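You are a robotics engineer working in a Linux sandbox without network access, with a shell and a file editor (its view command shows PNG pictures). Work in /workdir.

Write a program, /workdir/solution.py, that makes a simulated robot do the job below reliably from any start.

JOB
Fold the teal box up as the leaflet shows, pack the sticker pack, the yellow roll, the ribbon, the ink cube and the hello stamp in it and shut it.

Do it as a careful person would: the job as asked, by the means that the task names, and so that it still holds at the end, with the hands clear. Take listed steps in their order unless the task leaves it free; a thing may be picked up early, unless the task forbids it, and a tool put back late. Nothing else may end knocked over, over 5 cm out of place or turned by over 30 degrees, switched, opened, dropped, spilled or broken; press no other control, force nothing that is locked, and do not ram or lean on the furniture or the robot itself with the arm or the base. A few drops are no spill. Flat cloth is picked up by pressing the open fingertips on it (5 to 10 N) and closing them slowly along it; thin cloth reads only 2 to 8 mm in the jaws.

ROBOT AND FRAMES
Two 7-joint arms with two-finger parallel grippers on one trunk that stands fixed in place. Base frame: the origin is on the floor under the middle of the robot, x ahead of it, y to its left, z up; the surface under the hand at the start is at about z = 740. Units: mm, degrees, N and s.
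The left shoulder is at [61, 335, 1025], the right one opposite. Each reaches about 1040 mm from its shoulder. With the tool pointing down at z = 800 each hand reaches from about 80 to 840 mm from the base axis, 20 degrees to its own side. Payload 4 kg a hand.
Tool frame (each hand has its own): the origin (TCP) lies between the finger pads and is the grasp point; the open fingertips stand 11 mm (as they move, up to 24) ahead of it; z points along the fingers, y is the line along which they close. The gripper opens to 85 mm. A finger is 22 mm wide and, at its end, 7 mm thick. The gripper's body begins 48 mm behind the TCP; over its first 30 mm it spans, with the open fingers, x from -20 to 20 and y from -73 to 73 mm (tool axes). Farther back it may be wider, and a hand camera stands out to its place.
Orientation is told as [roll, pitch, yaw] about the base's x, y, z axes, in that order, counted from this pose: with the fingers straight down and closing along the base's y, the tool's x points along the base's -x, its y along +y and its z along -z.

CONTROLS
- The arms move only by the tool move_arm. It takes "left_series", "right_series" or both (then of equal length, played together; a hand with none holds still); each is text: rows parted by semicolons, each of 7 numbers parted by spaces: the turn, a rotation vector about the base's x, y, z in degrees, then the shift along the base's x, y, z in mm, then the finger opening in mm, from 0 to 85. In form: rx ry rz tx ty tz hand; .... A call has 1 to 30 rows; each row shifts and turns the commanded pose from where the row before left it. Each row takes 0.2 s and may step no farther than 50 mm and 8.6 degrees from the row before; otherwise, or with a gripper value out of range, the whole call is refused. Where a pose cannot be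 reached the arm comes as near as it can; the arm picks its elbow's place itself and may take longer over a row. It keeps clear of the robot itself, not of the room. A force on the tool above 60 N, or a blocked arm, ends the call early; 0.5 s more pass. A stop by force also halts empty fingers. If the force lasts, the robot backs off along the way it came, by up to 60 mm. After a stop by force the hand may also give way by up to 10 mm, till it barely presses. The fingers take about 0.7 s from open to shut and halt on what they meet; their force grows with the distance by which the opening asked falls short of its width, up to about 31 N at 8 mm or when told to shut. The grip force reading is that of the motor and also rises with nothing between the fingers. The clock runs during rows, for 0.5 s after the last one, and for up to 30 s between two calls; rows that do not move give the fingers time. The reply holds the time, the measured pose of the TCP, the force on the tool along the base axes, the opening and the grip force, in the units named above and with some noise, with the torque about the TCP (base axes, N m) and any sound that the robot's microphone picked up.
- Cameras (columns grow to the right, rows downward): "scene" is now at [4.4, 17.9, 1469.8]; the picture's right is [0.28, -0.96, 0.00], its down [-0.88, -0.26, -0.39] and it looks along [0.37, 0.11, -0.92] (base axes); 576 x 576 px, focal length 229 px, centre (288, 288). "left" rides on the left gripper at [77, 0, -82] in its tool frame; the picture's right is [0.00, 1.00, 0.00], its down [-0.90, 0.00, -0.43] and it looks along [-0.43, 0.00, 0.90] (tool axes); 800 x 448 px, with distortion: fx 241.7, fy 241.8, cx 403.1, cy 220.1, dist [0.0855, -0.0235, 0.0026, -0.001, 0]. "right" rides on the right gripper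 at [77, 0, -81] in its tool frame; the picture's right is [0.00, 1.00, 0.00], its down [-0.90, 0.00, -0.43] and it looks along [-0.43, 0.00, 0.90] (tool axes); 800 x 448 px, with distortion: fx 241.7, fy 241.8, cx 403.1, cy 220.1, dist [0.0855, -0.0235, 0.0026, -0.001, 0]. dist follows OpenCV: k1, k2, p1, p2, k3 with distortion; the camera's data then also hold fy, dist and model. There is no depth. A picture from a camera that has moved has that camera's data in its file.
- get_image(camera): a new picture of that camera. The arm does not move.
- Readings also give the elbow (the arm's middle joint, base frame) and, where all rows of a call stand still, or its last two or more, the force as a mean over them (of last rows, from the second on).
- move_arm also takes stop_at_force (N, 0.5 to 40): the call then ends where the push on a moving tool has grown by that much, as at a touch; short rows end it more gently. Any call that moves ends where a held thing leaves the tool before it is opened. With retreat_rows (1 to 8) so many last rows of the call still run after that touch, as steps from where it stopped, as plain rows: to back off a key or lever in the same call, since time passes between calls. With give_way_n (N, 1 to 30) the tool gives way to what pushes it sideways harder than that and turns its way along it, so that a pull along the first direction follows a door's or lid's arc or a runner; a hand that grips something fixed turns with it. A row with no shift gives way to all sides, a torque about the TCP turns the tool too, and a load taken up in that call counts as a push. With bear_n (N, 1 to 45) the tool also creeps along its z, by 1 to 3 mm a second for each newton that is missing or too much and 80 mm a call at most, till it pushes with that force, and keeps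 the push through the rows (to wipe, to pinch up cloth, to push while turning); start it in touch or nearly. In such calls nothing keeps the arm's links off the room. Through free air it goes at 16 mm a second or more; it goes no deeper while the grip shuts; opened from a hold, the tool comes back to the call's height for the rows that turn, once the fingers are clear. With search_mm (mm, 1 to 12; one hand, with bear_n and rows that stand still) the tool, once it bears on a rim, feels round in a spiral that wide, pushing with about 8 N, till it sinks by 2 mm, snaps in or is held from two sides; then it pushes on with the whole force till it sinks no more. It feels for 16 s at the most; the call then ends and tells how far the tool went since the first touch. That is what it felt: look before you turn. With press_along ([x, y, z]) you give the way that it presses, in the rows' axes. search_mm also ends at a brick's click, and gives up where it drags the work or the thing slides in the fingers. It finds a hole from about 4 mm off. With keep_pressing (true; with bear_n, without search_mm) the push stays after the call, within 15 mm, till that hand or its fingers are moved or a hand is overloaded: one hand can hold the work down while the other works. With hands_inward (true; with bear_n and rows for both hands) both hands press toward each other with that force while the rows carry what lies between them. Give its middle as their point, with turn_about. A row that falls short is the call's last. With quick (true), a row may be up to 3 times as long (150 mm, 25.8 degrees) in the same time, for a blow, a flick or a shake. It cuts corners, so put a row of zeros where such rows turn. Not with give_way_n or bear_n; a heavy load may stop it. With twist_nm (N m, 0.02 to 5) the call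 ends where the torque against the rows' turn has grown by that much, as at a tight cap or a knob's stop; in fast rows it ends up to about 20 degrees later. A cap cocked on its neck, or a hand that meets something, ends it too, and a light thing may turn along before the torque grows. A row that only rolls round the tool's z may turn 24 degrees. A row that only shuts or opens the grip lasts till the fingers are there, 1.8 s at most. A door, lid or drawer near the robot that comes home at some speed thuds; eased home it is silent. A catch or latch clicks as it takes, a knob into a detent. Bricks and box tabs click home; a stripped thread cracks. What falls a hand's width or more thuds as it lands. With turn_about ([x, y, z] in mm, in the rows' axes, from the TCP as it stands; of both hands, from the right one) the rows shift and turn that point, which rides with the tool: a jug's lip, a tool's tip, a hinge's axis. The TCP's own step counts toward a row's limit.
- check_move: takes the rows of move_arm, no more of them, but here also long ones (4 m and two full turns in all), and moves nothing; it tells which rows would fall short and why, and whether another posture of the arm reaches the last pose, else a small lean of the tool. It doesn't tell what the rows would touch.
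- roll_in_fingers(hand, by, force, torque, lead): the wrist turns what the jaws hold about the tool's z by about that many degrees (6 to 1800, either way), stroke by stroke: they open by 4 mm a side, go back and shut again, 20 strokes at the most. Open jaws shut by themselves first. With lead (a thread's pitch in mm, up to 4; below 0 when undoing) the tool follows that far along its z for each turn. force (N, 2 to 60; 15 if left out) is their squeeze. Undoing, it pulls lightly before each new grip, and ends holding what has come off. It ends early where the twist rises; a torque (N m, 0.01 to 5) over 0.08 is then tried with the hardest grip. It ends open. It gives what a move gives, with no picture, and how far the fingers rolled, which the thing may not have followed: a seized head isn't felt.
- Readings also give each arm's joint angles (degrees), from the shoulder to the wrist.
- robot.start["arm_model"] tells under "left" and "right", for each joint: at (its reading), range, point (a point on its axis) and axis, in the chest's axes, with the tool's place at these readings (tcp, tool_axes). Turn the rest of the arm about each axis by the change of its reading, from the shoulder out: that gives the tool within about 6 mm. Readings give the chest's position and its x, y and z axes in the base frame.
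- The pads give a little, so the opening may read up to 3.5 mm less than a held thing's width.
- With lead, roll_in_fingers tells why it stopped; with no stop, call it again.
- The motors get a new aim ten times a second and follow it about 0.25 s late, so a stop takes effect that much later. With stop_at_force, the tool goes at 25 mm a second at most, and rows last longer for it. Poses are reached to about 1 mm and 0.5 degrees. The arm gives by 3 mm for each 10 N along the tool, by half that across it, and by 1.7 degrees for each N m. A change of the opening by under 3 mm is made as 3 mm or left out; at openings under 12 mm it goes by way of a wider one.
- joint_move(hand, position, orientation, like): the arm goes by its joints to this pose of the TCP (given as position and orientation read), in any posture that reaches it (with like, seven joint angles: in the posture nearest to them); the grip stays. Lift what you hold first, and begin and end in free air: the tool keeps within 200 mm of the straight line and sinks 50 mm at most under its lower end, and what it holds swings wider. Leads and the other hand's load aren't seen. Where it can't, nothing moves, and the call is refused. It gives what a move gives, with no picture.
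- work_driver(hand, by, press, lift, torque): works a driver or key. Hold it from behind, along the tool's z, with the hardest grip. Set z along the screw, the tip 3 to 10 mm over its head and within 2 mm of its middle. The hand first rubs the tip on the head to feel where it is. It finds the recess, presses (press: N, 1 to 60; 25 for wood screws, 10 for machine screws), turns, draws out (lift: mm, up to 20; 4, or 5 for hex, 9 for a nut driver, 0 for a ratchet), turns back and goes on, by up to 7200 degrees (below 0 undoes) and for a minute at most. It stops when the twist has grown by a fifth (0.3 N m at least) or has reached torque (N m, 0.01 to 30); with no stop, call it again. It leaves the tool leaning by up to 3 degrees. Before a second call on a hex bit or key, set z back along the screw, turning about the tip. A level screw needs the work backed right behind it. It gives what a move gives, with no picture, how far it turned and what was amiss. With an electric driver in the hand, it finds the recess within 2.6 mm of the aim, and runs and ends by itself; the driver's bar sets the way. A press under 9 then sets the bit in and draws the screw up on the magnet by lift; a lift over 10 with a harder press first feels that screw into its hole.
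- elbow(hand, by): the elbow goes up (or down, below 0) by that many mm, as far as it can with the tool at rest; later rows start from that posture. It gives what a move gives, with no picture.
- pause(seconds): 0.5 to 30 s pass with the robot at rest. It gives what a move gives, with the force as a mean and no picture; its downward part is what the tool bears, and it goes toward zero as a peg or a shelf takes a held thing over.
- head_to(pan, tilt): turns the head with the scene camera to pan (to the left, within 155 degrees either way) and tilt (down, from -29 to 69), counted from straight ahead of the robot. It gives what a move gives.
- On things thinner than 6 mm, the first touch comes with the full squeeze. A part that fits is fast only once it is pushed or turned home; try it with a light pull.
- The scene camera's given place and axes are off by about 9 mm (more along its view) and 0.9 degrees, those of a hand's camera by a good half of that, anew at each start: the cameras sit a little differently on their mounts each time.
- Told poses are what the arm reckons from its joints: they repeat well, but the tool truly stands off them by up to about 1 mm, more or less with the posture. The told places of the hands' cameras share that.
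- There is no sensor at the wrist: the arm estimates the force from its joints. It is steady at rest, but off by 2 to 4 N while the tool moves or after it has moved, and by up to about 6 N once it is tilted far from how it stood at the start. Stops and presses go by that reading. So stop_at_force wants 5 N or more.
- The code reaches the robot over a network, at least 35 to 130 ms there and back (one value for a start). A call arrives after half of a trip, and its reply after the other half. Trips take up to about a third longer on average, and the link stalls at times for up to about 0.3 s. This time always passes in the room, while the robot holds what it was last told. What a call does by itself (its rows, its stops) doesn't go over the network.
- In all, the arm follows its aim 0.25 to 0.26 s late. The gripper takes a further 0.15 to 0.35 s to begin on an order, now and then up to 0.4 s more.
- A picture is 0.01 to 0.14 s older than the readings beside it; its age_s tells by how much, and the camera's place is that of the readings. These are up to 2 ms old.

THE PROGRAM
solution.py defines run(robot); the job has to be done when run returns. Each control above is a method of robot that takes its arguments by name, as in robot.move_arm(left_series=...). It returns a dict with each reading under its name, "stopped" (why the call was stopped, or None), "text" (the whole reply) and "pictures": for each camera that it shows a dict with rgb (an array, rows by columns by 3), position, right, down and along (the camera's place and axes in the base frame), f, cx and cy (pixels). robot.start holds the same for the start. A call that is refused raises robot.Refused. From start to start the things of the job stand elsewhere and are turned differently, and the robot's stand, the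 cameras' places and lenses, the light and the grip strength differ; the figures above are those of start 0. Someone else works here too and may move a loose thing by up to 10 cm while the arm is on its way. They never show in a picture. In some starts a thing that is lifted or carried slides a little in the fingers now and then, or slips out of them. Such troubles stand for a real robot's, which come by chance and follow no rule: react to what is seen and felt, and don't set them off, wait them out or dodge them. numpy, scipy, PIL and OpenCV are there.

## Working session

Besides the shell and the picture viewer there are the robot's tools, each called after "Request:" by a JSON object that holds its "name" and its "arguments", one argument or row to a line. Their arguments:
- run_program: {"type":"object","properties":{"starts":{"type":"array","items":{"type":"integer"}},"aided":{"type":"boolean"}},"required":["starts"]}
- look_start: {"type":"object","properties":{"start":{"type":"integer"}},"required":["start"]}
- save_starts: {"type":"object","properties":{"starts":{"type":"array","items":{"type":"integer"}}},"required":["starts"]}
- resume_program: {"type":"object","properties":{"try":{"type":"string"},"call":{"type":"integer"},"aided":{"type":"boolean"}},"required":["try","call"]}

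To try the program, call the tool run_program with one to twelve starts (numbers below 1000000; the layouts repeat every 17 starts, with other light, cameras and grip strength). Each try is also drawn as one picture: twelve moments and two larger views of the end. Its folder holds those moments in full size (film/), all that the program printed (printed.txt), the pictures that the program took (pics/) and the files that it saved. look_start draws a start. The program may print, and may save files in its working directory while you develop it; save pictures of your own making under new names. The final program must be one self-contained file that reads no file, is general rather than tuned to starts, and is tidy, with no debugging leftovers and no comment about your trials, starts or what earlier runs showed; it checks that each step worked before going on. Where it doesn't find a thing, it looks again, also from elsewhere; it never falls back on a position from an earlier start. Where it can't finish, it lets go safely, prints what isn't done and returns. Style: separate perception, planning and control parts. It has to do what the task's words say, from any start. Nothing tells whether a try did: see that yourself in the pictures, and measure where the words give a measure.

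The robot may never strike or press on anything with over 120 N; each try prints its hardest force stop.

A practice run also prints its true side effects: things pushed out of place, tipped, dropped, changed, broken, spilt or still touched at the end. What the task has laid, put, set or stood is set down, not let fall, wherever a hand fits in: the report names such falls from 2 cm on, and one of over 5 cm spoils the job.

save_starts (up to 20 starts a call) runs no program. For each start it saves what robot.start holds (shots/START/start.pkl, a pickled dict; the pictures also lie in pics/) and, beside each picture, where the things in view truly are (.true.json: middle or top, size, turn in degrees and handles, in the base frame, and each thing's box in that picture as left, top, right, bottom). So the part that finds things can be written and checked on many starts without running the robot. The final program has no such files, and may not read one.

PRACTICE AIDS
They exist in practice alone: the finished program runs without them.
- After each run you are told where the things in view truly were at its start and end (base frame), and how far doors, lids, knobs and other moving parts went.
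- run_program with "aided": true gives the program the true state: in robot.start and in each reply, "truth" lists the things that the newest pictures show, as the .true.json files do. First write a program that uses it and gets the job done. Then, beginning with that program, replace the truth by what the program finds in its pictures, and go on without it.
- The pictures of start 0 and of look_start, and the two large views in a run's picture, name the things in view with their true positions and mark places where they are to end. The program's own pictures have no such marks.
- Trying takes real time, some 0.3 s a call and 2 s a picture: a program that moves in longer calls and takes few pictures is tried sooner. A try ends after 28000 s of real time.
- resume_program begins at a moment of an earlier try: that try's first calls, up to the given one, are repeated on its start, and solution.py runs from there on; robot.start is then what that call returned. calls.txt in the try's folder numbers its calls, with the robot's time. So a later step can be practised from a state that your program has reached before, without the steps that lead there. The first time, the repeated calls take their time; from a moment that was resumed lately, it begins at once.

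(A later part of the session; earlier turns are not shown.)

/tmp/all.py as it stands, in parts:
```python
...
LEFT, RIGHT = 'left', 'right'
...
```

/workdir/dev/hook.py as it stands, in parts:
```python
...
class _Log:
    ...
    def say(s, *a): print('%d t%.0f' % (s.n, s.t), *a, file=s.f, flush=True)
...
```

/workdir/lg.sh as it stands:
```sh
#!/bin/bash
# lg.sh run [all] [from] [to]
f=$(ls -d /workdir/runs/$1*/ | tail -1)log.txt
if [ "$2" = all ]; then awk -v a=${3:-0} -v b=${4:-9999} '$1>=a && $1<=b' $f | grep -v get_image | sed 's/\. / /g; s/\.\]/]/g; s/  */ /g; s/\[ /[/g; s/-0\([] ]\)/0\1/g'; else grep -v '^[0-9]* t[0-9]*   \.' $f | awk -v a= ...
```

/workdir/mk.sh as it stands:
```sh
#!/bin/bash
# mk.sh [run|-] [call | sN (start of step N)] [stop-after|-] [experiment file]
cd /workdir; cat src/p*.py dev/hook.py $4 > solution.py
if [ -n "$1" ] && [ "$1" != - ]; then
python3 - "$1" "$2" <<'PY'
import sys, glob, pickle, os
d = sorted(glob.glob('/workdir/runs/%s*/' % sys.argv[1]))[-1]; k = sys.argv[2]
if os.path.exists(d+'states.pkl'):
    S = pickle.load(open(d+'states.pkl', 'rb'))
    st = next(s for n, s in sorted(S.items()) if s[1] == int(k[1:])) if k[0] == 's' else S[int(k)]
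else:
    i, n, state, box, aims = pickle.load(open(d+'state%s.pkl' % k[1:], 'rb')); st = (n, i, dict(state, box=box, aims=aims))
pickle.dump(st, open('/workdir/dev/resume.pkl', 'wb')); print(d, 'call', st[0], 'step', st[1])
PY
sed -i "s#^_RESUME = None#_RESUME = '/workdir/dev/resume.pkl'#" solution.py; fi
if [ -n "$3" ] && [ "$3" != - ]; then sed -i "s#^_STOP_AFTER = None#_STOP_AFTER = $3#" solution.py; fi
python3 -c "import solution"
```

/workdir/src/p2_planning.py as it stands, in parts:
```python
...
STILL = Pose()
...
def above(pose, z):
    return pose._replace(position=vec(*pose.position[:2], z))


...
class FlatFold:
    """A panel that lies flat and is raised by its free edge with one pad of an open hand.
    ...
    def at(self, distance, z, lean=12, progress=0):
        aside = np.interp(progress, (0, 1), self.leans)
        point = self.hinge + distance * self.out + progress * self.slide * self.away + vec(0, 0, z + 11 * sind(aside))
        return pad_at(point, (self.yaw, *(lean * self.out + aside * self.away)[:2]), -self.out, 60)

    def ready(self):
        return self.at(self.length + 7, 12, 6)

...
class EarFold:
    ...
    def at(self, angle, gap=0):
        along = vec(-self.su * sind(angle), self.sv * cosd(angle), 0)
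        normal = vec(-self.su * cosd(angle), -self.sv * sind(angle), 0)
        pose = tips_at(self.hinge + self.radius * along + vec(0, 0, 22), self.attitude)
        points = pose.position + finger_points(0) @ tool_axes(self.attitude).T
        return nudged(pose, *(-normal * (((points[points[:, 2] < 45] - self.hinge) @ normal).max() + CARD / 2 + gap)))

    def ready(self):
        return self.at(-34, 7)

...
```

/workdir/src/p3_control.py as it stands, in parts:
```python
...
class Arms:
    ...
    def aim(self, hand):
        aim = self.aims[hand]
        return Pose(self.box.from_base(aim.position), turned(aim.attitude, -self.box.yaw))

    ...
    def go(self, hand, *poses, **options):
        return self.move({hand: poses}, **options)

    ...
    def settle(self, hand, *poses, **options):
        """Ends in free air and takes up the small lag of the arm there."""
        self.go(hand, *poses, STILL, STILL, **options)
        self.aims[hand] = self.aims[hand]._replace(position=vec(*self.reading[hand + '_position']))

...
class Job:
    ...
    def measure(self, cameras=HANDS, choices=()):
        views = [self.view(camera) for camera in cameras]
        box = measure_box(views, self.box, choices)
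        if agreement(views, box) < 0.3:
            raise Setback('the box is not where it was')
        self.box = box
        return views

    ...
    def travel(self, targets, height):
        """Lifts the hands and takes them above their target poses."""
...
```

```bash
cd /workdir; ./lg.sh 049_start0 all 158 245; ls runs | tail -8; ls runs/049_start0*/
```

```text
158 t344 act 1596 l [-1 40 187] F[1 -1 0] w0.0 r [0 -119 24] F[-3 1 34] w0.0 
160 t344 M 0.68 0.69 all 0.71 [415 -241.7 -1.1] err [-1.4 -1.2 -0.1] fs 89/89 ns 91/89 ffe 83/90 fbe 91/89 nfe 84/90 nbe 92/88 front 89/89 rim 82/81 inner 98/98 back 39/39
160 t344 ===== 5 the wings and the flap
161 t350 let_go 1360 l [0 39 187] F[1 -1 -1] w0.0 r [0 -118 36] F[0 3 -1] w0.0 
162 t351 travel 1379 l [0 39 187] F[0 -1 -1] w0.0 r [-1 -119 130] F[1 3 -2] w0.0 
163 t355 travel 1380 l [0 39 187] F[0 -1 -2] w0.0 r [-99 -219 131] F[1 3 0] w60.5 
164 t360 travel 1380 l [-7 -157 106] F[0 -1 -1] w0.0 r [-99 -219 105] F[0 2 -1] w60.5 
166 t360 M 0.78 0.77 all 0.80 [415 -241.9 -1.2] err [-1.4 -0.6 -0.2] fs 87/89 ns 90/89 ffe 83/90 fbe 91/89 nfe 84/90 nbe 88/88 front 89/89 rim 82/81 inner 98/98 back 39/39
167 t362 get_set 1442 l [-7 -157 50] F[0 0 1] w0.0 r [-98 -219 106] F[0 2 -1] w60.5 
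168 t363 get_set 1443 l [-7 -157 34] F[1 1 0] w0.0 r [-98 -219 105] F[0 2 0] w60.5 
169 t365 press 1258 l [-6 -158 26] F[-3 3 6] w0.0 r [-98 -219 106] F[1 2 -1] w60.5 
170 t366 press 1266 l [-6 -158 25] F[-4 7 15] w0.0 r [-99 -219 106] F[0 2 -1] w60.5 
171 t368 press 1266 l [-6 -158 24] F[-2 6 22] w0.0 r [-99 -219 106] F[1 2 -1] w60.5 
172 t369 press 1266 l [-6 -158 24] F[-1 1 20] w0.0 r [-99 -219 106] F[1 2 0] w60.5 
173 t369 M 0.78 all 0.78 [415.4 -243.2 -1.3] err [-1 -0.2 -0.3] fs 89/89 ns 89/89 ffe 83/90 fbe 89/89 nfe 84/90 nbe 88/88 front 89/89 rim 82/81 inner 98/98 back 39/39
174 t371 crack 1457 l [-6 -157 24] F[-1 1 20] w0.0 r [-99 -219 51] F[0 2 1] w60.5 
175 t372 crack 1458 l [-6 -157 24] F[-1 1 20] w0.0 r [-98 -219 36] F[1 3 1] w60.5 
176 t374 crack 1460 l [-6 -157 24] F[-1 1 20] w0.0 r [-90 -217 24] F[-5 1 6] w61.6 
177 t376 crack 1461 l [-6 -157 24] F[7 -2 17] w0.0 r [-85 -217 23] F[-14 0 7] w63.6 
178 t378 crack 1465 l [-6 -155 24] F[6 0 16] w0.0 r [-83 -218 22] F[-18 -3 8] w64.4 
179 t381 crack 1467 l [-4 -154 25] F[7 2 18] w0.0 r [-74 -218 39] F[-16 -2 0] w63.3 
180 t384 crack 1468 l [-4 -154 24] F[-1 6 20] w0.0 r [-93 -218 36] F[1 1 -1] w60.5 
181 t387 act 1478 l [-4 -154 24] F[-1 6 20] w0.0 r [-67 -218 52] F[-1 1 -2] w60.5 
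182 t393 act 1479 l [-4 -154 24] F[-1 5 20] w0.0 r [-26 -220 37] F[0 1 2] w60.5 
183 t398 act 1480 l [-4 -154 24] F[-1 5 20] w0.0 r [10 -220 126] F[0 2 -2] w60.5 
185 t398 M 0.75 0.75 all 0.78 [412.4 -239.2 1.6] err [-0.1 -0.3 -0.4] fs 89/89 ns 89/89 ffe 83/90 fbe 89/89 nfe 84/90 nbe 89/88 front 89/89 rim 82/81 inner 98/98 back 38/39 nw 10/10
186 t404 travel 1380 l [-9 -158 24] F[0 5 20] w0.0 r [-98 -218 105] F[1 1 1] w60.5 
187 t406 act 1476 l [-9 -158 24] F[0 5 20] w0.0 r [-97 -217 36] F[0 2 0] w60.5 
188 t409 act 1478 l [-7 -158 24] F[1 3 18] w0.0 r [-71 -219 53] F[-8 -1 4] w62.4 
189 t416 act 1479 l [-7 -158 24] F[1 3 18] w0.0 r [-26 -221 38] F[0 2 4] w60.8 
190 t420 act 1480 l [-7 -158 24] F[1 3 18] w0.0 r [9 -221 125] F[0 2 -2] w60.5 
192 t420 M 0.82 0.66 all 0.74 [413.6 -239.3 1.7] err [0.1 -0.1 -0.3] fs 89/89 ns 89/89 ffe 83/90 fbe 88/89 nfe 84/90 nbe 88/88 front 88/89 rim 82/81 inner 97/98 back 38/38 nw 91/91
193 t425 travel 1380 l [-8 -158 24] F[2 3 18] w0.0 r [-98 -219 105] F[1 1 0] w60.5 
194 t427 act 1476 l [-8 -158 24] F[1 3 18] w0.0 r [-98 -219 35] F[0 2 0] w60.5 
195 t431 act 1478 l [-9 -158 24] F[1 3 18] w0.0 r [-67 -219 53] F[-1 -1 -2] w60.5 
196 t437 act 1479 l [-9 -158 24] F[1 3 18] w0.0 r [-25 -221 36] F[1 2 4] w60.8 
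197 t441 act 1480 l [-9 -158 24] F[1 3 18] w0.0 r [11 -221 125] F[0 2 -2] w60.5 
199 t441 M 0.77 0.70 all 0.75 [413.5 -239.4 1.7] err [0 0.8 -0.3] fs 89/89 ns 89/89 ffe 83/90 fbe 88/89 nfe 84/90 nbe 88/88 front 88/89 rim 82/81 inner 97/98 back 37/38 nw 98/98
200 t447 travel 1380 l [-8 -158 24] F[1 3 18] w0.0 r [99 -218 105] F[-1 1 0] w60.5 
201 t448 crack 1457 l [-9 -158 24] F[1 3 18] w0.0 r [98 -218 50] F[-1 2 0] w60.5 
202 t449 crack 1458 l [-9 -158 24] F[1 3 18] w0.0 r [99 -218 36] F[1 2 1] w60.5 
203 t451 crack 1460 l [-9 -158 24] F[1 4 18] w0.0 r [90 -219 24] F[6 3 1] w61.6 
204 t453 crack 1461 l [-10 -159 24] F[-8 4 20] w0.0 r [86 -221 25] F[16 0 -1] w63.3 
205 t454 crack 1465 l [-11 -159 24] F[-9 4 21] w0.0 r [85 -222 25] F[17 -2 -1] w63.6 
206 t457 crack 1467 l [-11 -160 24] F[-9 3 20] w0.0 r [79 -222 41] F[16 -2 2] w63.3 
207 t459 crack 1468 l [-12 -159 24] F[-1 1 18] w0.0 r [93 -219 36] F[0 1 -1] w60.5 
208 t463 act 1478 l [-12 -159 24] F[-1 1 18] w0.0 r [71 -218 53] F[7 3 0] w61.6 
209 t469 act 1479 l [-12 -160 24] F[-1 0 18] w0.0 r [27 -220 39] F[2 4 5] w61.3 
210 t474 act 1480 l [-12 -160 24] F[-1 0 19] w0.0 r [-10 -221 125] F[0 2 -1] w60.5 
212 t474 M 0.75 0.66 all 0.72 [414.5 -241.4 0.2] err [0.6 0.4 -0.8] fs 90/89 ns 89/89 ffe 83/90 fbe 88/89 nfe 84/90 nbe 86/88 front 88/89 rim 82/81 inner 97/98 back 37/38 fw 89/90 nw 98/98
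213 t479 travel 1380 l [-8 -158 24] F[-1 0 18] w0.0 r [98 -217 104] F[-1 1 0] w60.5 
214 t481 act 1476 l [-8 -158 24] F[-1 1 18] w0.0 r [97 -218 35] F[0 2 0] w60.5 
215 t485 act 1478 l [-8 -158 24] F[-1 1 19] w0.0 r [66 -219 53] F[0 3 0] w60.5 
216 t491 act 1479 l [-9 -158 24] F[-1 0 18] w0.0 r [26 -221 37] F[2 3 2] w61.3 
217 t495 act 1480 l [-9 -158 24] F[-1 1 18] w0.0 r [-10 -221 125] F[0 2 -1] w60.5 
219 t495 M 0.69 0.53 all 0.61 [414.9 -241.4 0 ] err [0.9 0.5 -1 ] fs 90/89 ns 88/89 ffe 83/90 fbe 88/89 nfe 84/90 nbe 86/88 front 88/89 rim 82/81 inner 97/98 back 37/38 fw 96/97 nw 98/98
220 t503 travel 1380 l [-8 -158 24] F[-1 0 18] w0.0 r [39 -295 106] F[0 4 0] w60.5 
221 t504 crack 1457 l [-8 -158 24] F[-1 1 19] w0.0 r [39 -295 51] F[-1 2 -1] w60.5 
222 t505 crack 1458 l [-8 -158 24] F[-1 0 18] w0.0 r [39 -294 36] F[0 2 0] w60.5 
223 t507 crack 1460 l [-8 -158 24] F[-1 0 18] w0.0 r [40 -286 22] F[0 -1 6] w61.3 
224 t509 crack 1461 l [-8 -160 24] F[-3 12 21] w0.0 r [41 -277 24] F[0 -4 7] w61.9 
225 t510 crack 1465 l [-8 -160 24] F[-3 12 20] w0.0 r [40 -271 25] F[0 -3 8] w61.9 
226 t514 crack 1467 l [-8 -161 24] F[-2 11 20] w0.0 r [39 -262 36] F[1 3 0] w60.5 
227 t516 crack 1468 l [-8 -160 24] F[0 -3 17] w0.0 r [39 -291 34] F[1 3 -1] w60.5 
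228 t520 act 1478 l [-8 -160 24] F[0 -3 17] w0.0 r [39 -263 52] F[1 1 -1] w60.5 
229 t522 act 1479 l [-8 -160 24] F[0 -3 17] w0.0 r [42 -247 58] F[1 2 0] w60.5 
230 t524 act 1480 l [-8 -160 24] F[0 -3 17] w0.0 r [42 -293 125] F[1 2 0] w60.5 
232 t524 M 0.68 0.78 all 0.77 [413.2 -242 0.6] err [-0.6 0.3 -0.4] fs 88/89 ns 88/89 ffe 83/90 fbe 89/89 nfe 84/90 nbe 86/88 front 88/89 rim 82/81 inner 97/98 back 37/38 flap 0/0 fw 96/97 nw 100/98
233 t529 travel 1380 l [-8 -160 24] F[0 -3 17] w0.0 r [39 -296 105] F[0 1 1] w60.5 
234 t530 crack 1457 l [-8 -160 24] F[0 -3 17] w0.0 r [39 -295 48] F[0 1 0] w60.5 
235 t532 crack 1458 l [-8 -160 24] F[0 -3 17] w0.0 r [39 -295 34] F[0 0 1] w60.5 
236 t534 crack 1460 l [-8 -160 24] F[0 -3 17] w0.0 r [40 -287 23] F[0 -2 4] w61.3 
237 t536 crack 1461 l [-8 -160 24] F[-2 11 22] w0.0 r [40 -277 25] F[1 -4 6] w61.6 
238 t537 crack 1465 l [-8 -160 24] F[-2 11 22] w0.0 r [41 -270 25] F[1 -3 5] w61.6 
239 t540 crack 1467 l [-8 -160 24] F[-2 11 22] w0.0 r [39 -262 36] F[2 1 -1] w60.5 
240 t543 crack 1468 l [-8 -160 24] F[1 -2 17] w0.0 r [40 -291 36] F[-1 3 0] w60.5 
241 t546 act 1478 l [-8 -160 24] F[1 -2 17] w0.0 r [40 -264 52] F[0 1 -2] w60.5 
242 t548 act 1479 l [-8 -160 24] F[1 -3 17] w0.0 r [42 -248 58] F[0 1 -1] w60.5 
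243 t551 act 1480 l [-8 -160 24] F[1 -3 18] w0.0 r [43 -293 125] F[0 4 -1] w60.5 
245 t551 M 0.66 0.80 all 0.78 [412.9 -242 0.6] err [-0.9 0.1 -0.4] fs 88/89 ns 88/89 ffe 83/90 fbe 89/89 nfe 84/90 nbe 86/88 front 88/89 rim 82/81 inner 97/98 back 38/38 flap 0/0 fw 95/97 nw 100/98
046_start0
047_start0
048_start0
049_start0
049_start10
049_start14
049_start4
049_start6
calls.txt
film
film.png
log.txt
m013.pkl
m020.pkl
m032.pkl
m042.pkl
m045.pkl
m050.pkl
m062.pkl
m067.pkl
m074.pkl
m079.pkl
m086.pkl
m091.pkl
m096.pkl
m101.pkl
m108.pkl
m121.pkl
m145.pkl
m148.pkl
m153.pkl
m160.pkl
m166.pkl
m173.pkl
m185.pkl
m192.pkl
m199.pkl
m212.pkl
m219.pkl
m232.pkl
m245.pkl
m258.pkl
m271.pkl
pics
printed.txt
solution.py
states.pkl
```

```bash
cd /workdir; grep -n "def crack" -A32 dev/steps.py | head -90; grep -n -i "flap" dev/job.py dev/steps.py dev/base2.py | head -40
```

```text
29:def crack(c, f, push=16):
30-    h, n, g = f.h, f.len, other(f.h)
31-    settle(c, h, f.at(n+6, 12, 6))
32-    c.go(h, f.at(n+6, -2, 6), f.at(n-4, -2, 6), step=4)
33-    c.move(**{h: [f.at(n-push, -2, 6), STILL, STILL], g: [c.by(g, *(8*f.out))]}, step=3); c.say(h, 'push')
34-    def P(a, r, lead): return f.at(r*cosd(a)-lead*sind(a), 0.6+r*sind(a)+lead*cosd(a), 6)
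35-    lead = 1.5-2.5*f.out[0]
36-    c.go(h, *[P(a, n-push, lead) for a in (0,4,8,12,16,20,24,28,32,36,40)], STILL, STILL, step=3, tag='lift')
37-    c.go(h, P(30, n-push+4, lead-2), P(22, n-push+5, lead/2-2), P(16, n-push+6, lead/2-3), P(16, n+4, 0), f.at(n+5, 2.5), step=4)
38-def lift60(c, f):
39-    h, n, g = f.h, f.len, other(f.h)
40-    c.go(h, f.at(n-8, 2.5), *[f.at(n*cosd(a)-8, max(2.8, n*sind(a)-7)) for a in (15,20,25,32,40,50,60)], step=5)
41-    c.move(**{h: [STILL, STILL], g: [c.by(g, *(-8*f.out))]}); c.say(h, '60')
42-def swing(c, f, top, wait=15):
43-    h, n = f.h, f.len
44-    c.go(h, *[f.arc(a) for a in range(70, top, 8)], f.arc(top), *[STILL]*wait, tag='over')
45-    c.look(other(h), tag='held')
46-    c.go(h, *[f.arc(a) for a in range(top-12, 99, -12)], f.at(8, n-5, k=1), f.at(22, n-3, k=1), step=12)
47-    c.look(other(h), tag='rest')
48-def shift(c, h, x, y):
49-    p = c.at(h); o = c.cmd[h][1]; o = (o[0]-c.yaw, *(c.K[:2,:2].T @ o[1:]))
50-    c.frame(x, y, 0)
51-    c.go(h, (p, o), STILL, step=20)
52-    c.go(h, (None, None, 40), STILL)
53-def finger_points(w=0):
54-    t = tip_ahead(w)
55-    return np.array([(x, y*(w/2+7), t-d) for x in (-11, 11) for y in (-1, 1) for d in range(0, 38, 2)]
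56-                    + [(x, y*(w/2+13.5), t-d) for x in (-7.5, 7.5) for y in (-1, 1) for d in range(6, 38, 2)])
57-class Ear:
58-    def __init__(s, h, su, sv, o, z=22):
59-        s.h, s.su, s.sv, s.o, s.z = h, su, sv, o, z
60-        s.hinge = V(88.5*su, 77.5 if sv > 0 else -79, 0); s.r = 40 if sv > 0 else 35
61-    def at(s, a, gap=0):
dev/job.py:51:def flap(c):
dev/job.py:86:def flap_at(a, f, s=27, gap=0):
dev/job.py:105:    c.go(LH, flap_at(70, 55, 30), *[flap_at(70, f, 29) for f in range(60, 116, 5)], STILL, STILL, step=6, tag='flap')
dev/job.py:108:        c.move(right=[braced(a) for a in aa]+[STILL]*2, left=[(V(*flap_at(a, 185-a, 29)[0][:2], max(76, flap_at(a, 185-a, 29)[0][2])),) for a in aa]+[STILL]*2); c.say(LH); c.say(RH)
```

```bash
cd /workdir; sed -n 1,28p dev/steps.py; sed -n 30,85p dev/job.py; for s in 14 4 6; do echo "== $s"; n=$(./lg.sh 049_start$s all | grep -n "flap 0/0" | head -1 | cut -d: -f1); ./lg.sh 049_start$s all | sed -n "$((n-11)),$((n))p" | cut -c1-110; done
```

```text
def other(h): return LH if h == RH else RH
def hover(P, z): return (V(P[0][0], P[0][1], z), *P[1:])
def holder(h, u, v, yaw=None, lean=30):
    return tip((u,v,4), (-90 if yaw is None else yaw,0,-lean) if h == RH else (90 if yaw is None else yaw,0,lean))
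def hold(c, h, P, force=36):
    c.go(h, hover(P,45), P)
    c.press((h,), force)
def unhold(c, h, z=110):
    c.go(h, (V(*c.at(h)[:2], 35),), step=8)
    c.go(h, (V(*c.at(h)[:2], z),))
class Fold:
    """a panel that lies flat: hinge point, outward direction, length; worked by hand h"""
    def __init__(s, h, hinge, out, length, yaw, along=(0,0,0), lean=0, lean0=0):
        s.h, s.hinge, s.out, s.len, s.yaw, s.along, s.lean, s.lean0 = h, V(*hinge, 0), V(*out, 0), length, yaw, V(*along), lean, lean0
    def at(s, d, z, lean=12, k=0):
        side = s.along/max(np.linalg.norm(s.along), 1e-9)
        l = lean*s.out+(s.lean0+(s.lean-s.lean0)*k)*side
        o = (s.yaw, l[0], l[1])
        P = pad(s.hinge+s.out*d+s.along*k+V(0,0,z), o, -s.out, 60)
        P[0][2] += 11*abs(sind(s.lean0+(s.lean-s.lean0)*k))
        return P
    def arc(s, a):
        r = s.len-8
        return s.at(r*cosd(a)+2*sind(a), 1.5+r*sind(a)-2*cosd(a), k=min(1, max(0, (a-60)/50)))
def settle(c, h, *wps):
    c.go(h, *wps, STILL, STILL)
    print('settle', h, (c.at(h)-c.pose(h)[0]).round(1))
    c.cmd[h] = (pose_of(c.last, h)[0], c.cmd[h][1])
def near_wing(c):
    near = Fold(LH,(-81,-185),(-1,0),38,90,(0,1,0),15,10)
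    H = holder(RH, 15, -258, -180)
    c.go(RH, (V(*c.at(RH)[:2], 45),), step=8)
    S = near.at(44, 12, 6)
    c.move(right=[hover(H, 50)], left=[(V(-130, 30, 190),), (V(-115,-110,150), S[1]), hover(S, 90)])
    hold(c, RH, H, 38)
    c.look(RH)
    crack(c, near, 17); c.look(RH); lift60(c, near)
    swing(c, near, 178, 25)
def far_wing(c):
    far = Fold(RH,(81,-235),(1,0),38,-270,(0,-5,0),15,8)
    H = tip((-20,-165,4),(0,-10,20))
    c.go(LH, (V(*c.at(LH)[:2], 100),))
    c.go(LH, hover(H, 100))
    hold(c, LH, H, 38)
    c.go(RH, (V(*c.at(RH)[:2], 45),), step=8)
    c.go(RH, (V(*c.at(RH)[:2], 100),), hover(far.at(44, 12, 6), 100))
    c.look(LH)
    crack(c, far, 17); lift60(c, far)
    swing(c, far, 170, 25)
def flap(c):
    f = Fold(RH,(30,-277),(0,-1),39,-180,(1,0,0),10,0)
    c.go(RH, (V(*c.at(RH)[:2], 100),), hover(f.at(45, 12, 6), 100))
    crack(c, f, 17); c.look(LH); lift60(c, f)
    swing(c, f, 174, 25)
    c.go(RH, (V(*c.at(RH)[:2], 100),))
def rim_at(a, down=0, lean=25):
    """closed left fingertips on the front wall's top, the tray tilted by a"""
    v, z = V(-81, 1.5)+160*V(cosd(a), sind(a))+46.5*V(-sind(a), cosd(a))
    return tip((0, v-11*cosd(lean), z-down), (270, 0, lean))
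def lower_tray(c):
    settle(c, LH, hover(rim_at(40, lean=0), 200), rim_at(44, lean=0))
    c.go(LH, *[rim_at(a, lean=25*(1-a/40)) for a in range(40, -1, -5)], rim_at(0, 4), STILL, STILL, step=8, tag='down')
def lid_at(b, a, r=133, gap=0):
    d = V(0, -cosd(b+a), sind(b+a)); n = V(0, -sind(b+a), -cosd(b+a))
    p = V(0, -81-45*cosd(b), 1.5+45*sind(b))+r*d+(1.5+gap)*n
    lean = -10*min(1, (180-b-a)/40)
    o = (-270, 0, lean); R = axes(o)
    if b+a < 90+lean:
        e = V(0, -81-45*cosd(b), 1.5+45*sind(b))+152*d
        p = e+V(0, -1.5-gap, -18)
    f = V(11, 0, tip_ahead(0))
    if R[1, 0] < 0: f[0] *= -1
    return p-R @ f, o, 0
def lid_point(b, a, r, out=1.5):
    d = V(0, -cosd(b+a), sind(b+a)); n = V(0, -sind(b+a), -cosd(b+a))
    return V(0, -81-45*cosd(b), 1.5+45*sind(b))+r*d+out*n
def pusher(b, a, r, lean, gap=0, w=85):
    """open right hand, the back of its front fingertip on the lid"""
    o = (-180, 0, -lean); R = axes(o); t = tip_ahead(w)
    n = V(0, -sind(b+a), -cosd(b+a)); p = lid_point(b, a, r, 1.5+gap)
    s = np.sign(R[1, 1])
    F = np.array([(0, s*w/2, t), (0, s*(w/2+7), t), (0, s*(w/2+13.5), t-6)]) @ R.T
    q = p-F[1]
    return q-n*((q+F-p) @ n).min(), o, w
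== 14
276 t657 travel 1380 l [-11 -157 25] F[0 2 20] w0.0 r [39 -295 105] F[-1 -1 -3] w60.8 
277 t658 crack 1457 l [-11 -157 25] F[0 2 20] w0.0 r [39 -295 50] F[0 1 0] w60.8 
278 t659 crack 1458 l [-11 -157 25] F[0 2 20] w0.0 r [39 -295 35] F[0 1 0] w60.8 
279 t661 crack 1460 l [-11 -157 25] F[0 2 20] w0.0 r [40 -285 23] F[0 -4 1] w61.2 
280 t663 crack 1461 l [-10 -160 25] F[-3 12 23] w0.0 r [41 -277 24] F[-2 -5 4] w61.6 
281 t664 crack 1465 l [-10 -160 25] F[-3 12 23] w0.0 r [41 -270 24] F[-1 -5 3] w61.6 
282 t668 crack 1467 l [-10 -160 25] F[-3 12 23] w0.0 r [40 -261 36] F[-1 0 -4] w60.8 
283 t670 crack 1468 l [-10 -160 25] F[1 -2 18] w0.0 r [40 -290 35] F[1 2 -3] w60.8 
284 t674 act 1478 l [-10 -160 25] F[1 -2 18] w0.0 r [40 -263 52] F[0 -1 -2] w60.8 
285 t676 act 1479 l [-10 -160 25] F[1 -2 18] w0.0 r [42 -247 58] F[1 -1 -1] w60.8 
286 t678 act 1480 l [-11 -160 25] F[1 -3 17] w0.0 r [43 -292 125] F[0 -3 -4] w60.8 
288 t678 M 0.69 0.86 all 0.83 [444.4 -231.7 3.3] err [-0.6 -0.8 0.3] fs 89/90 ns 89/90 ffe 85/90 fbe 87/87 nfe
== 4
314 t740 travel 1380 l [-8 -160 25] F[2 -3 18] w0.0 r [40 -295 105] F[-1 0 -1] w60.0 
315 t742 crack 1457 l [-8 -160 25] F[3 -3 19] w0.0 r [40 -296 50] F[0 1 2] w60.0 
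316 t743 crack 1458 l [-8 -160 25] F[2 -3 19] w0.0 r [40 -295 34] F[-1 0 -2] w60.0 
317 t745 crack 1460 l [-8 -160 25] F[2 -3 18] w0.0 r [39 -287 22] F[-2 -5 2] w60.8 
318 t747 crack 1461 l [-7 -160 25] F[-1 12 23] w0.0 r [40 -286 23] F[0 -16 0] w62.3 
319 t748 crack 1465 l [-7 -160 25] F[-1 11 23] w0.0 r [40 -271 25] F[-1 -6 7] w60.8 
320 t752 crack 1467 l [-7 -160 25] F[-1 11 23] w0.0 r [40 -263 37] F[-1 0 1] w60.0 
321 t754 crack 1468 l [-8 -160 25] F[3 -4 18] w0.0 r [39 -291 35] F[0 0 0] w60.0 
322 t758 act 1478 l [-8 -160 25] F[4 -4 18] w0.0 r [39 -264 52] F[-2 1 -1] w60.0 
323 t760 act 1479 l [-8 -160 25] F[3 -4 18] w0.0 r [42 -248 59] F[0 -1 -1] w60.0 
324 t763 act 1480 l [-8 -160 25] F[2 -4 18] w0.0 r [42 -293 125] F[0 -1 0] w60.0 
326 t763 M 0.60 0.82 all 0.77 [381.3 -252.6 2.6] err [-2 1.6 0.6] fs 88/89 ns 89/89 ffe 82/90 fbe 88/86 nfe 82
== 6
235 t530 travel 1380 l [-8 -158 24] F[2 -5 17] w0.0 r [40 -296 105] F[1 1 1] w60.0 
236 t532 crack 1457 l [-8 -158 24] F[2 -5 17] w0.0 r [40 -296 50] F[0 -1 0] w60.0 
237 t533 crack 1458 l [-8 -158 24] F[2 -5 17] w0.0 r [39 -296 34] F[1 -1 0] w60.0 
238 t535 crack 1460 l [-8 -158 24] F[2 -5 17] w0.0 r [40 -288 23] F[2 -6 2] w60.8 
239 t537 crack 1461 l [-8 -158 24] F[-3 9 23] w0.0 r [41 -276 25] F[1 -6 5] w60.8 
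240 t538 crack 1465 l [-8 -158 24] F[-3 9 23] w0.0 r [40 -269 25] F[1 -5 4] w60.8 
241 t542 crack 1467 l [-8 -159 25] F[-2 9 23] w0.0 r [40 -262 37] F[0 0 0] w60.0 
242 t544 crack 1468 l [-8 -158 25] F[1 -5 18] w0.0 r [40 -290 36] F[3 0 -2] w60.0 
243 t548 act 1478 l [-8 -158 25] F[1 -5 18] w0.0 r [40 -262 53] F[0 -1 -1] w60.0 
244 t550 act 1479 l [-8 -158 25] F[1 -5 19] w0.0 r [42 -247 59] F[1 0 0] w60.0 
245 t552 act 1480 l [-8 -158 25] F[1 -5 19] w0.0 r [43 -293 125] F[1 0 -2] w60.0 
247 t552 M 0.63 0.83 all 0.80 [449.5 -242.1 0.6] err [-1.3 0.3 0.6] fs 89/89 ns 88/89 ffe 85/90 fbe 91/90 nfe 
```

```bash
cd /workdir; cat > dev/x_flap.py <<'EOF'

_WATCH = ('flap',)
def experiment(job, arms):
    job.measure()
    for u, aside, z, lean, yaw in ((38, 4, -2, 6, -180), (38, 0, -2, 6, -180), (38, 12, -2, 6, -180), (38, 4, -4.5, 6, -180), (38, 4, -2, 12, -180)):
        f = FlatFold('flap', RIGHT, (u, -277), (0, -1), 39, yaw, (1, 0), (aside, 12), 102, 45)
        job.log.say('--- variant', u, aside, z, lean)
        if arms.aim(RIGHT).position[2] > 80: job.travel({RIGHT: f.ready()}, 105)
        arms.go(RIGHT, above(f.ready(), 50))
        arms.settle(RIGHT, f.ready(), step=15)
        arms.go(RIGHT, f.at(46, z, lean), STILL, step=4)
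        for d in (2, 6, 10, 14, 18):
            arms.go(RIGHT, f.at(39 - d, z, lean), STILL, step=3)
        arms.go(RIGHT, f.at(46, z, lean), f.ready(), step=4)
    return False
EOF
./mk.sh 049_start0 219 - dev/x_flap.py; ls -d runs/049_start0*
```

```text
/workdir/runs/049_start0/ call 219 step 5
runs/049_start0
```

Request:
{"name": "resume_program", "arguments": {
  "try": "049_start0",
  "call": 219,
  "aided": true
}}

```text
start 0: the program ran to its end; ended at 564 s after 48 calls; force stops 0; side effects: order lid is still touched; picture: runs/050_start0/film.png
truly, at the start (base frame, mm): teal box middle [409.0, -109.0, 741.0], turned 165.0 degrees; sticker pack middle [490.0, 136.0, 748.0], turned -57.0 degrees; teal box inside top [408.0, -110.0, 743.0], turned 165.0 degrees; yellow roll middle [479.0, 245.0, 751.0], turned 138.0 degrees; ribbon middle [314.0, 105.0, 749.0], turned -25.0 degrees; ink cube middle [368.0, 170.0, 749.0], turned 170.0 degrees; hello stamp middle [319.0, 334.0, 750.0], turned 14.0 degrees; black thumb nut middle [500.0, 500.0, 867.0], turned -90.0 degrees; white drive gear middle [500.0, 500.0, 853.0], turned -90.0 degrees; ball bearing middle [500.0, 500.0, 829.0], turned -90.0 degrees; brass sleeve middle [500.0, 500.0, 815.0], turned -90.0 degrees; green guide wheel middle [500.0, 500.0, 801.0], turned -90.0 degrees; worn roller middle [500.0, 500.0, 782.0], turned -90.0 degrees; new roller middle [450.0, 380.0, 754.0], turned -90.0 degrees; teal box leaflet middle [699.0, -93.0, 873.0], turned -94.0 degrees; teal box left side middle [514.0, -137.0, 741.0], turned to 0.0 degrees (shut 90.0, open 0.0)
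truly, at the end (base frame, mm): teal box middle [412.0, -256.0, 792.0], turned -179.0 degrees; sticker pack middle [490.0, 136.0, 748.0], turned -57.0 degrees; ribbon middle [314.0, 105.0, 749.0], turned -25.0 degrees; ink cube middle [368.0, 170.0, 749.0], turned 170.0 degrees; teal box lid flap middle [419.0, -536.0, 741.0], turned to 0.0 degrees (shut 90.0, open 0.0); teal box lid middle [417.0, -441.0, 741.0], turned to 0.1 degrees (shut 90.0, open 0.0); teal box back wall middle [414.0, -342.0, 741.0], turned to 38.4 degrees (shut 90.0, open 0.0); teal box right back ear middle [352.0, -334.0, 761.0], turned to 87.7 degrees (shut 90.0, open 0.0); teal box right lid wing middle [337.0, -446.0, 758.0], turned to 98.3 degrees (shut 90.0, open 0.0); teal box left back ear middle [475.0, -330.0, 761.0], turned to 88.8 degrees (shut 90.0, open 0.0); teal box left lid wing middle [496.0, -442.0, 759.0], turned to 97.1 degrees (shut 90.0, open 0.0); teal box right side middle [325.0, -272.0, 810.0], turned to 88.7 degrees (shut 90.0, open 0.0); teal box left side middle [499.0, -268.0, 810.0], turned to 88.7 degrees (shut 90.0, open 0.0); teal box wall top middle [411.0, -223.0, 877.0], turned to 80.2 degrees (shut 90.0, open 0.0); teal box front wall middle [411.0, -206.0, 861.0], turned to 89.4 degrees (shut 90.0, open 0.0); teal box leaflet middle [699.0, -93.0, 873.0], turned -94.0 degrees
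truly, parts that move: teal box left side turns from 90 (shut) to 0 (open) degrees: 0 at the start, 0 to 153.7 on the way, 88.7 at the end; teal box inner wall turns from 90 (shut) to 0 (open) degrees: 0 at the start, 0 to 125.5 on the way, 98.4 at the end; teal box wall top turns from 90 (shut) to 0 (open) degrees: -0 at the start, -0 to 81.7 on the way, 80.2 at the end; teal box lid turns from 90 (shut) to 0 (open) degrees: 0 at the start, -0.2 to 1.2 on the way, 0.1 at the end; teal box front wall turns from 90 (shut) to 0 (open) degrees: -0 at the start, -0.2 to 90.6 on the way, 89.4 at the end; teal box back wall turns from 90 (shut) to 0 (open) degrees: -0 at the start, -0.3 to 90.9 on the way, 38.4 at the end; teal box left lid wing turns from 90 (shut) to 0 (open) degrees: 0 at the start, 0 to 165.9 on the way, 97.1 at the end; teal box left front ear turns from 90 (shut) to 0 (open) degrees: -0 at the start, -53.9 to 150.6 on the way, 89.6 at the end
```

```bash
cd /workdir; ./lg.sh 050_start0 all | cut -c1-120 | sed 's/experiment [0-9]* //'
```

```text
221 t0 M 0.55 0.43 all 0.49 [414.8 -241.4 0.1] err [0.8 0.4 -0.9] fs 90/89 ns 88/89 ffe 83/? fbe 88/89 nfe 84/? nbe 86/8
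221 t0 --- variant 38 4 -2 6
222 t500 travel 1380 l [-9 -158 24] F[-1 1 18] w0.0 r [40 -295 106] F[0 2 0] w60.5 flap=0.2 
223 t501 l [-9 -158 24] F[-1 1 19] w0.0 r [40 -295 50] F[0 2 0] w60.5 flap=0.2 
224 t502 l [-9 -158 24] F[-1 0 18] w0.0 r [40 -295 36] F[1 2 1] w60.5 flap=0.2 
225 t504 l [-9 -158 24] F[-1 0 18] w0.0 r [40 -295 23] F[0 3 4] w60.8 flap=0.2 
226 t505 l [-9 -158 24] F[-1 0 18] w0.0 r [40 -287 23] F[0 0 3] w61.3 flap=0.2 
227 t506 l [-9 -158 24] F[-1 0 18] w0.0 r [40 -285 24] F[-2 -1 6] w61.6 flap=-0.1 
228 t507 l [-9 -158 24] F[-1 0 18] w0.0 r [41 -282 25] F[-1 -3 7] w61.9 flap=-0.1 
229 t508 l [-9 -158 24] F[-1 0 18] w0.0 r [41 -278 24] F[0 -3 7] w61.6 flap=-0.1 
230 t510 l [-9 -158 24] F[-1 0 18] w0.0 r [41 -273 25] F[1 -2 6] w61.6 flap=-0.0 
231 t512 l [-9 -158 24] F[-1 0 18] w0.0 r [40 -295 35] F[1 2 0] w60.5 flap=0.0 
231 t512 --- variant 38 0 -2 6
232 t513 l [-9 -158 24] F[-1 0 18] w0.0 r [38 -295 50] F[1 3 -2] w60.5 flap=0.0 
233 t515 l [-9 -158 24] F[-1 0 18] w0.0 r [38 -295 34] F[2 2 0] w60.5 flap=0.0 
234 t516 l [-9 -158 24] F[-1 0 18] w0.0 r [38 -296 22] F[1 2 5] w61.3 flap=0.0 
235 t518 l [-9 -158 24] F[-1 0 18] w0.0 r [39 -289 22] F[1 -3 5] w61.6 flap=0.0 
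236 t519 l [-9 -158 24] F[-1 0 18] w0.0 r [39 -286 22] F[1 -4 4] w61.6 flap=0.0 
237 t520 l [-9 -158 24] F[-1 0 18] w0.0 r [39 -285 22] F[1 -9 2] w62.4 flap=0.0 
238 t521 l [-9 -157 24] F[-1 3 20] w0.0 r [40 -284 21] F[3 -13 1] w62.7 flap=0.0 
239 t522 l [-9 -156 25] F[-1 5 20] w0.0 r [40 -282 21] F[2 -16 1] w63.3 flap=0.1 
240 t525 l [-9 -156 25] F[-1 5 20] w0.0 r [38 -295 34] F[1 3 0] w60.5 flap=0.2 
240 t525 --- variant 38 12 -2 6
241 t526 l [-9 -156 25] F[-1 4 20] w0.0 r [42 -295 50] F[-1 2 -1] w60.5 flap=0.2 
242 t527 l [-9 -156 25] F[-1 5 20] w0.0 r [43 -295 36] F[-1 2 -1] w60.5 flap=0.2 
243 t529 l [-9 -156 25] F[-1 4 20] w0.0 r [41 -296 24] F[0 2 7] w61.3 flap=0.2 
244 t530 l [-9 -156 25] F[0 4 20] w0.0 r [42 -289 24] F[0 -1 6] w61.3 flap=0.2 
245 t531 l [-9 -156 25] F[-1 4 20] w0.0 r [42 -285 24] F[0 -1 5] w61.3 flap=0.2 
246 t532 l [-9 -156 25] F[0 4 20] w0.0 r [43 -283 24] F[1 -3 4] w61.6 flap=0.0 
247 t534 l [-9 -156 25] F[-1 5 20] w0.0 r [43 -282 23] F[2 -8 1] w62.4 flap=0.1 
248 t535 l [-9 -156 25] F[-1 5 20] w0.0 r [43 -282 23] F[2 -13 1] w63.3 flap=0.1 
249 t538 l [-9 -156 25] F[-1 5 20] w0.0 r [41 -295 36] F[1 3 -1] w60.5 flap=0.1 
249 t538 --- variant 38 4 -4.5 6
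250 t539 l [-9 -156 25] F[-1 5 20] w0.0 r [39 -296 49] F[1 1 0] w60.5 flap=0.1 
251 t541 l [-9 -156 25] F[-1 5 20] w0.0 r [39 -295 34] F[0 2 0] w60.5 flap=0.1 
252 t542 l [-9 -156 25] F[0 4 20] w0.0 r [40 -297 21] F[-2 1 5] w61.6 flap=0.1 
253 t544 l [-9 -156 25] F[0 4 20] w0.0 r [40 -291 22] F[-1 -1 6] w61.6 flap=0.1 
254 t545 l [-9 -156 25] F[0 5 20] w0.0 r [40 -287 22] F[0 -1 5] w61.6 flap=0.1 
255 t546 l [-9 -156 25] F[-1 5 20] w0.0 r [40 -283 22] F[0 -2 5] w61.6 flap=0.0 
256 t547 l [-9 -156 25] F[0 4 20] w0.0 r [41 -280 24] F[-1 -4 8] w62.4 flap=-0.1 
257 t548 l [-9 -156 25] F[0 4 20] w0.0 r [41 -277 24] F[0 -5 8] w62.4 flap=-0.1 
258 t551 l [-9 -156 25] F[-1 4 20] w0.0 r [39 -296 35] F[0 3 -1] w60.5 flap=0.1 
258 t551 --- variant 38 4 -2 12
259 t552 l [-9 -156 25] F[-1 5 20] w0.0 r [39 -296 50] F[-1 1 0] w60.5 flap=0.1 
260 t554 l [-9 -156 25] F[-1 5 20] w0.0 r [39 -295 35] F[-1 2 -1] w60.5 flap=0.1 
261 t555 l [-9 -156 25] F[0 4 20] w0.0 r [40 -299 26] F[-1 2 5] w60.8 flap=0.1 
262 t556 l [-9 -156 25] F[0 5 20] w0.0 r [41 -291 26] F[0 -2 5] w61.3 flap=0.1 
263 t557 l [-9 -156 25] F[0 4 20] w0.0 r [41 -288 26] F[0 -3 5] w61.3 flap=0.1 
264 t559 l [-9 -156 25] F[-1 4 20] w0.0 r [41 -284 26] F[0 -3 5] w61.6 flap=-0.1 
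265 t560 l [-9 -156 25] F[0 4 20] w0.0 r [41 -281 28] F[-2 -3 8] w61.9 flap=-0.1 
266 t561 l [-9 -156 25] F[0 4 20] w0.0 r [42 -278 28] F[0 -3 8] w61.9 flap=-0.1 
267 t564 l [-9 -156 25] F[-1 4 20] w0.0 r [40 -296 35] F[1 2 1] w60.5 flap=0.0 
```

```bash
cd /workdir; cat > dev/x_flap.py <<'EOF'

_WATCH = ('flap',)
def experiment(job, arms):
    job.measure()
    for u, aside, z, lean, yaw in ((38, 4, -2, 6, -176), (38, 4, -2, 6, -184), (38, 0, -2, 6, -176), (38, 0, -2, 6, -184), (38, 12, -2, 6, -176), (38, 12, -2, 6, -184), (38, 8, -2, 6, -176)):
        f = FlatFold('flap', RIGHT, (u, -277), (0, -1), 39, yaw, (1, 0), (aside, 12), 102, 45)
        job.log.say('--- variant', u, aside, z, lean, yaw)
        if arms.aim(RIGHT).position[2] > 80: job.travel({RIGHT: f.ready()}, 105)
        arms.go(RIGHT, above(f.ready(), 50))
        arms.settle(RIGHT, f.ready(), step=15)
        arms.go(RIGHT, f.at(46, z, lean), f.at(35, z, lean), STILL, step=4)
        for d in (14, 21):
            arms.go(RIGHT, f.at(39 - d, z, lean), STILL, step=3)
        arms.go(RIGHT, f.at(46, z, lean), f.ready(), step=4)
    return False
EOF
./mk.sh 049_start0 219 - dev/x_flap.py
```

```text
/workdir/runs/049_start0/ call 219 step 5
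```

Request:
{"name": "resume_program", "arguments": {
  "try": "049_start0",
  "call": 219,
  "aided": true
}}

```text
start 0: the program ran to its end; ended at 574 s after 45 calls; force stops 0; side effects: order lid is still touched; picture: runs/051_start0/film.png
truly, at the start (base frame, mm): teal box middle [409.0, -109.0, 741.0], turned 165.0 degrees; sticker pack middle [490.0, 136.0, 748.0], turned -57.0 degrees; teal box inside top [408.0, -110.0, 743.0], turned 165.0 degrees; yellow roll middle [479.0, 245.0, 751.0], turned 138.0 degrees; ribbon middle [314.0, 105.0, 749.0], turned -25.0 degrees; ink cube middle [368.0, 170.0, 749.0], turned 170.0 degrees; hello stamp middle [319.0, 334.0, 750.0], turned 14.0 degrees; black thumb nut middle [500.0, 500.0, 867.0], turned -90.0 degrees; white drive gear middle [500.0, 500.0, 853.0], turned -90.0 degrees; ball bearing middle [500.0, 500.0, 829.0], turned -90.0 degrees; brass sleeve middle [500.0, 500.0, 815.0], turned -90.0 degrees; green guide wheel middle [500.0, 500.0, 801.0], turned -90.0 degrees; worn roller middle [500.0, 500.0, 782.0], turned -90.0 degrees; new roller middle [450.0, 380.0, 754.0], turned -90.0 degrees; teal box leaflet middle [699.0, -93.0, 873.0], turned -94.0 degrees; teal box left side middle [514.0, -137.0, 741.0], turned to 0.0 degrees (shut 90.0, open 0.0)
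truly, at the end (base frame, mm): teal box middle [408.0, -254.0, 792.0], turned -177.0 degrees; sticker pack middle [490.0, 136.0, 748.0], turned -57.0 degrees; ribbon middle [314.0, 105.0, 749.0], turned -25.0 degrees; ink cube middle [368.0, 170.0, 749.0], turned 170.0 degrees; teal box lid flap middle [423.0, -533.0, 742.0], turned to 0.2 degrees (shut 90.0, open 0.0); teal box lid middle [418.0, -439.0, 741.0], turned to 0.1 degrees (shut 90.0, open 0.0); teal box back wall middle [413.0, -340.0, 741.0], turned to 38.4 degrees (shut 90.0, open 0.0); teal box right lid wing middle [338.0, -446.0, 758.0], turned to 98.3 degrees (shut 90.0, open 0.0); teal box right back ear middle [350.0, -333.0, 761.0], turned to 87.6 degrees (shut 90.0, open 0.0); teal box left back ear middle [473.0, -326.0, 761.0], turned to 88.8 degrees (shut 90.0, open 0.0); teal box left lid wing middle [498.0, -438.0, 759.0], turned to 97.1 degrees (shut 90.0, open 0.0); teal box right side middle [322.0, -272.0, 810.0], turned to 88.7 degrees (shut 90.0, open 0.0); teal box left side middle [496.0, -263.0, 810.0], turned to 88.7 degrees (shut 90.0, open 0.0); teal box wall top middle [406.0, -221.0, 877.0], turned to 80.2 degrees (shut 90.0, open 0.0); teal box front wall middle [405.0, -204.0, 861.0], turned to 89.4 degrees (shut 90.0, open 0.0); teal box leaflet middle [699.0, -93.0, 873.0], turned -94.0 degrees
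truly, parts that move: teal box left side turns from 90 (shut) to 0 (open) degrees: 0 at the start, 0 to 88.7 on the way, 88.7 at the end; teal box lid turns from 90 (shut) to 0 (open) degrees: 0.1 at the start, 0.1 to 0.1 on the way, 0.1 at the end; teal box back wall turns from 90 (shut) to 0 (open) degrees: 38.5 at the start, 38.4 to 38.5 on the way, 38.4 at the end; teal box right back ear turns from 90 (shut) to 0 (open) degrees: 87.7 at the start, 87.6 to 87.7 on the way, 87.6 at the end; teal box right lid wing turns from 90 (shut) to 0 (open) degrees: 98.4 at the start, 98.3 to 98.4 on the way, 98.3 at the end; teal box left back ear turns from 90 (shut) to 0 (open) degrees: 88.9 at the start, 88.8 to 88.9 on the way, 88.8 at the end; teal box left lid wing turns from 90 (shut) to 0 (open) degrees: 97.1 at the start, 97.1 to 97.1 on the way, 97.1 at the end; teal box lid flap turns from 90 (shut) to 0 (open) degrees: 0.2 at the start, -0.1 to 3.7 on the way, 0.2 at the end
```

```bash
cd /workdir; ./lg.sh 051_start0 all | cut -c1-120 | sed 's/experiment [0-9]* //' | awk '!/ (49|50|51|34|35|36|37)\] F\[[^]]*\] w60.5/'
```

```text
221 t0 M 0.57 0.44 all 0.51 [415 -241.5 0.1] err [1.1 0.5 -0.9] fs 90/89 ns 88/89 ffe 83/? fbe 88/89 nfe 84/? nbe 86/88 
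221 t0 --- variant 38 4 -2 6 -176
222 t500 travel 1380 l [-9 -158 24] F[-1 0 18] w0.0 r [37 -295 106] F[0 2 0] w60.5 flap=0.2 
225 t505 l [-9 -158 24] F[-1 0 18] w0.0 r [38 -287 23] F[0 -2 3] w61.3 flap=0.1 
226 t506 l [-9 -156 24] F[-1 3 20] w0.0 r [40 -283 23] F[0 -12 0] w62.7 flap=0.8 
227 t508 l [-9 -155 24] F[-3 7 20] w0.0 r [41 -280 24] F[5 -17 0] w63.6 flap=3.7 
228 t511 l [-9 -155 24] F[-3 6 20] w0.0 r [38 -295 36] F[-1 3 -1] w60.8 flap=0.2 
228 t511 --- variant 38 4 -2 6 -184
229 t513 l [-9 -155 24] F[-3 6 20] w0.0 r [42 -295 50] F[0 2 0] w60.8 flap=0.2 
230 t514 l [-9 -155 24] F[-3 6 20] w0.0 r [42 -295 35] F[2 2 1] w60.8 flap=0.2 
231 t516 l [-9 -155 24] F[-2 6 19] w0.0 r [43 -287 22] F[1 -1 6] w61.6 flap=0.2 
232 t518 l [-9 -155 24] F[-2 6 20] w0.0 r [43 -279 24] F[1 -4 7] w61.9 flap=-0.1 
233 t519 l [-9 -155 24] F[-2 6 19] w0.0 r [44 -271 24] F[0 -4 7] w61.9 flap=-0.1 
234 t522 l [-9 -155 24] F[-2 6 20] w0.0 r [42 -296 34] F[-1 2 0] w60.8 flap=0.0 
234 t522 --- variant 38 0 -2 6 -176
235 t523 l [-9 -155 24] F[-2 6 20] w0.0 r [36 -296 50] F[1 1 0] w60.8 flap=0.0 
236 t524 l [-9 -155 24] F[-2 6 19] w0.0 r [36 -295 33] F[1 2 1] w60.8 flap=0.0 
237 t526 l [-9 -155 24] F[-2 6 19] w0.0 r [36 -286 22] F[0 0 3] w61.3 flap=0.0 
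238 t528 l [-9 -155 24] F[-2 6 20] w0.0 r [37 -281 22] F[1 -9 3] w62.4 flap=0.0 
239 t530 l [-9 -154 24] F[-3 7 20] w0.0 r [38 -279 22] F[4 -16 1] w63.6 flap=1.2 
240 t533 l [-9 -155 24] F[-2 7 20] w0.0 r [36 -295 35] F[-1 2 0] w60.8 flap=0.0 
240 t533 --- variant 38 0 -2 6 -184
241 t534 l [-9 -155 24] F[-2 7 20] w0.0 r [40 -295 51] F[1 1 -1] w60.8 flap=0.0 
242 t536 l [-9 -155 24] F[-2 7 20] w0.0 r [40 -295 35] F[2 0 0] w60.8 flap=0.0 
243 t538 l [-9 -155 24] F[-2 6 20] w0.0 r [40 -286 22] F[1 0 3] w61.3 flap=0.0 
244 t539 l [-9 -155 24] F[-2 7 20] w0.0 r [40 -281 22] F[1 -8 1] w62.4 flap=0.0 
245 t541 l [-9 -154 24] F[-2 7 20] w0.0 r [41 -280 22] F[1 -17 -1] w62.7 flap=1.0 
246 t544 l [-9 -154 24] F[-2 7 20] w0.0 r [40 -296 34] F[0 1 -1] w60.8 flap=0.1 
246 t544 --- variant 38 12 -2 6 -176
247 t545 l [-9 -154 24] F[-2 6 19] w0.0 r [41 -296 50] F[0 3 0] w60.8 flap=0.1 
248 t546 l [-9 -155 24] F[-2 7 20] w0.0 r [40 -295 36] F[0 2 0] w60.8 flap=0.1 
249 t548 l [-9 -155 24] F[-2 6 20] w0.0 r [41 -286 24] F[-1 -1 4] w61.3 flap=0.1 
250 t550 l [-9 -155 24] F[-2 7 20] w0.0 r [41 -280 24] F[-1 -8 2] w62.4 flap=0.0 
251 t551 l [-9 -154 24] F[-2 7 20] w0.0 r [41 -279 23] F[0 -15 0] w63.6 flap=0.0 
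252 t554 l [-9 -155 24] F[-2 6 20] w0.0 r [41 -295 37] F[0 2 -1] w60.8 flap=0.0 
252 t554 --- variant 38 12 -2 6 -184
253 t555 l [-9 -155 24] F[-2 7 20] w0.0 r [45 -295 50] F[0 2 -1] w60.8 flap=0.1 
254 t556 l [-9 -155 24] F[-2 6 20] w0.0 r [44 -296 36] F[-1 3 0] w60.8 flap=0.1 
255 t558 l [-9 -155 24] F[-2 6 20] w0.0 r [45 -286 23] F[1 -1 5] w61.3 flap=0.1 
256 t560 l [-9 -155 24] F[-2 6 20] w0.0 r [45 -279 23] F[1 -5 3] w61.9 flap=0.2 
257 t561 l [-9 -155 24] F[-2 7 20] w0.0 r [45 -278 23] F[1 -13 2] w63.3 flap=0.3 
258 t564 l [-9 -155 24] F[-2 6 20] w0.0 r [45 -295 36] F[1 2 1] w60.8 flap=0.1 
258 t564 --- variant 38 8 -2 6 -176
259 t565 l [-9 -155 24] F[-2 6 20] w0.0 r [39 -295 50] F[1 2 0] w60.8 flap=0.1 
260 t566 l [-9 -155 24] F[-2 6 20] w0.0 r [39 -295 36] F[-1 2 2] w60.8 flap=0.1 
261 t568 l [-8 -155 24] F[-2 6 20] w0.0 r [39 -288 24] F[1 -1 5] w61.6 flap=0.1 
262 t570 l [-8 -155 24] F[-2 6 19] w0.0 r [39 -280 23] F[0 -5 3] w61.9 flap=0.0 
263 t571 l [-8 -155 24] F[-2 7 20] w0.0 r [40 -278 23] F[0 -13 0] w63.3 flap=0.1 
264 t574 l [-8 -155 24] F[-2 6 20] w0.0 r [39 -296 36] F[0 2 -1] w60.8 flap=0.2 
```

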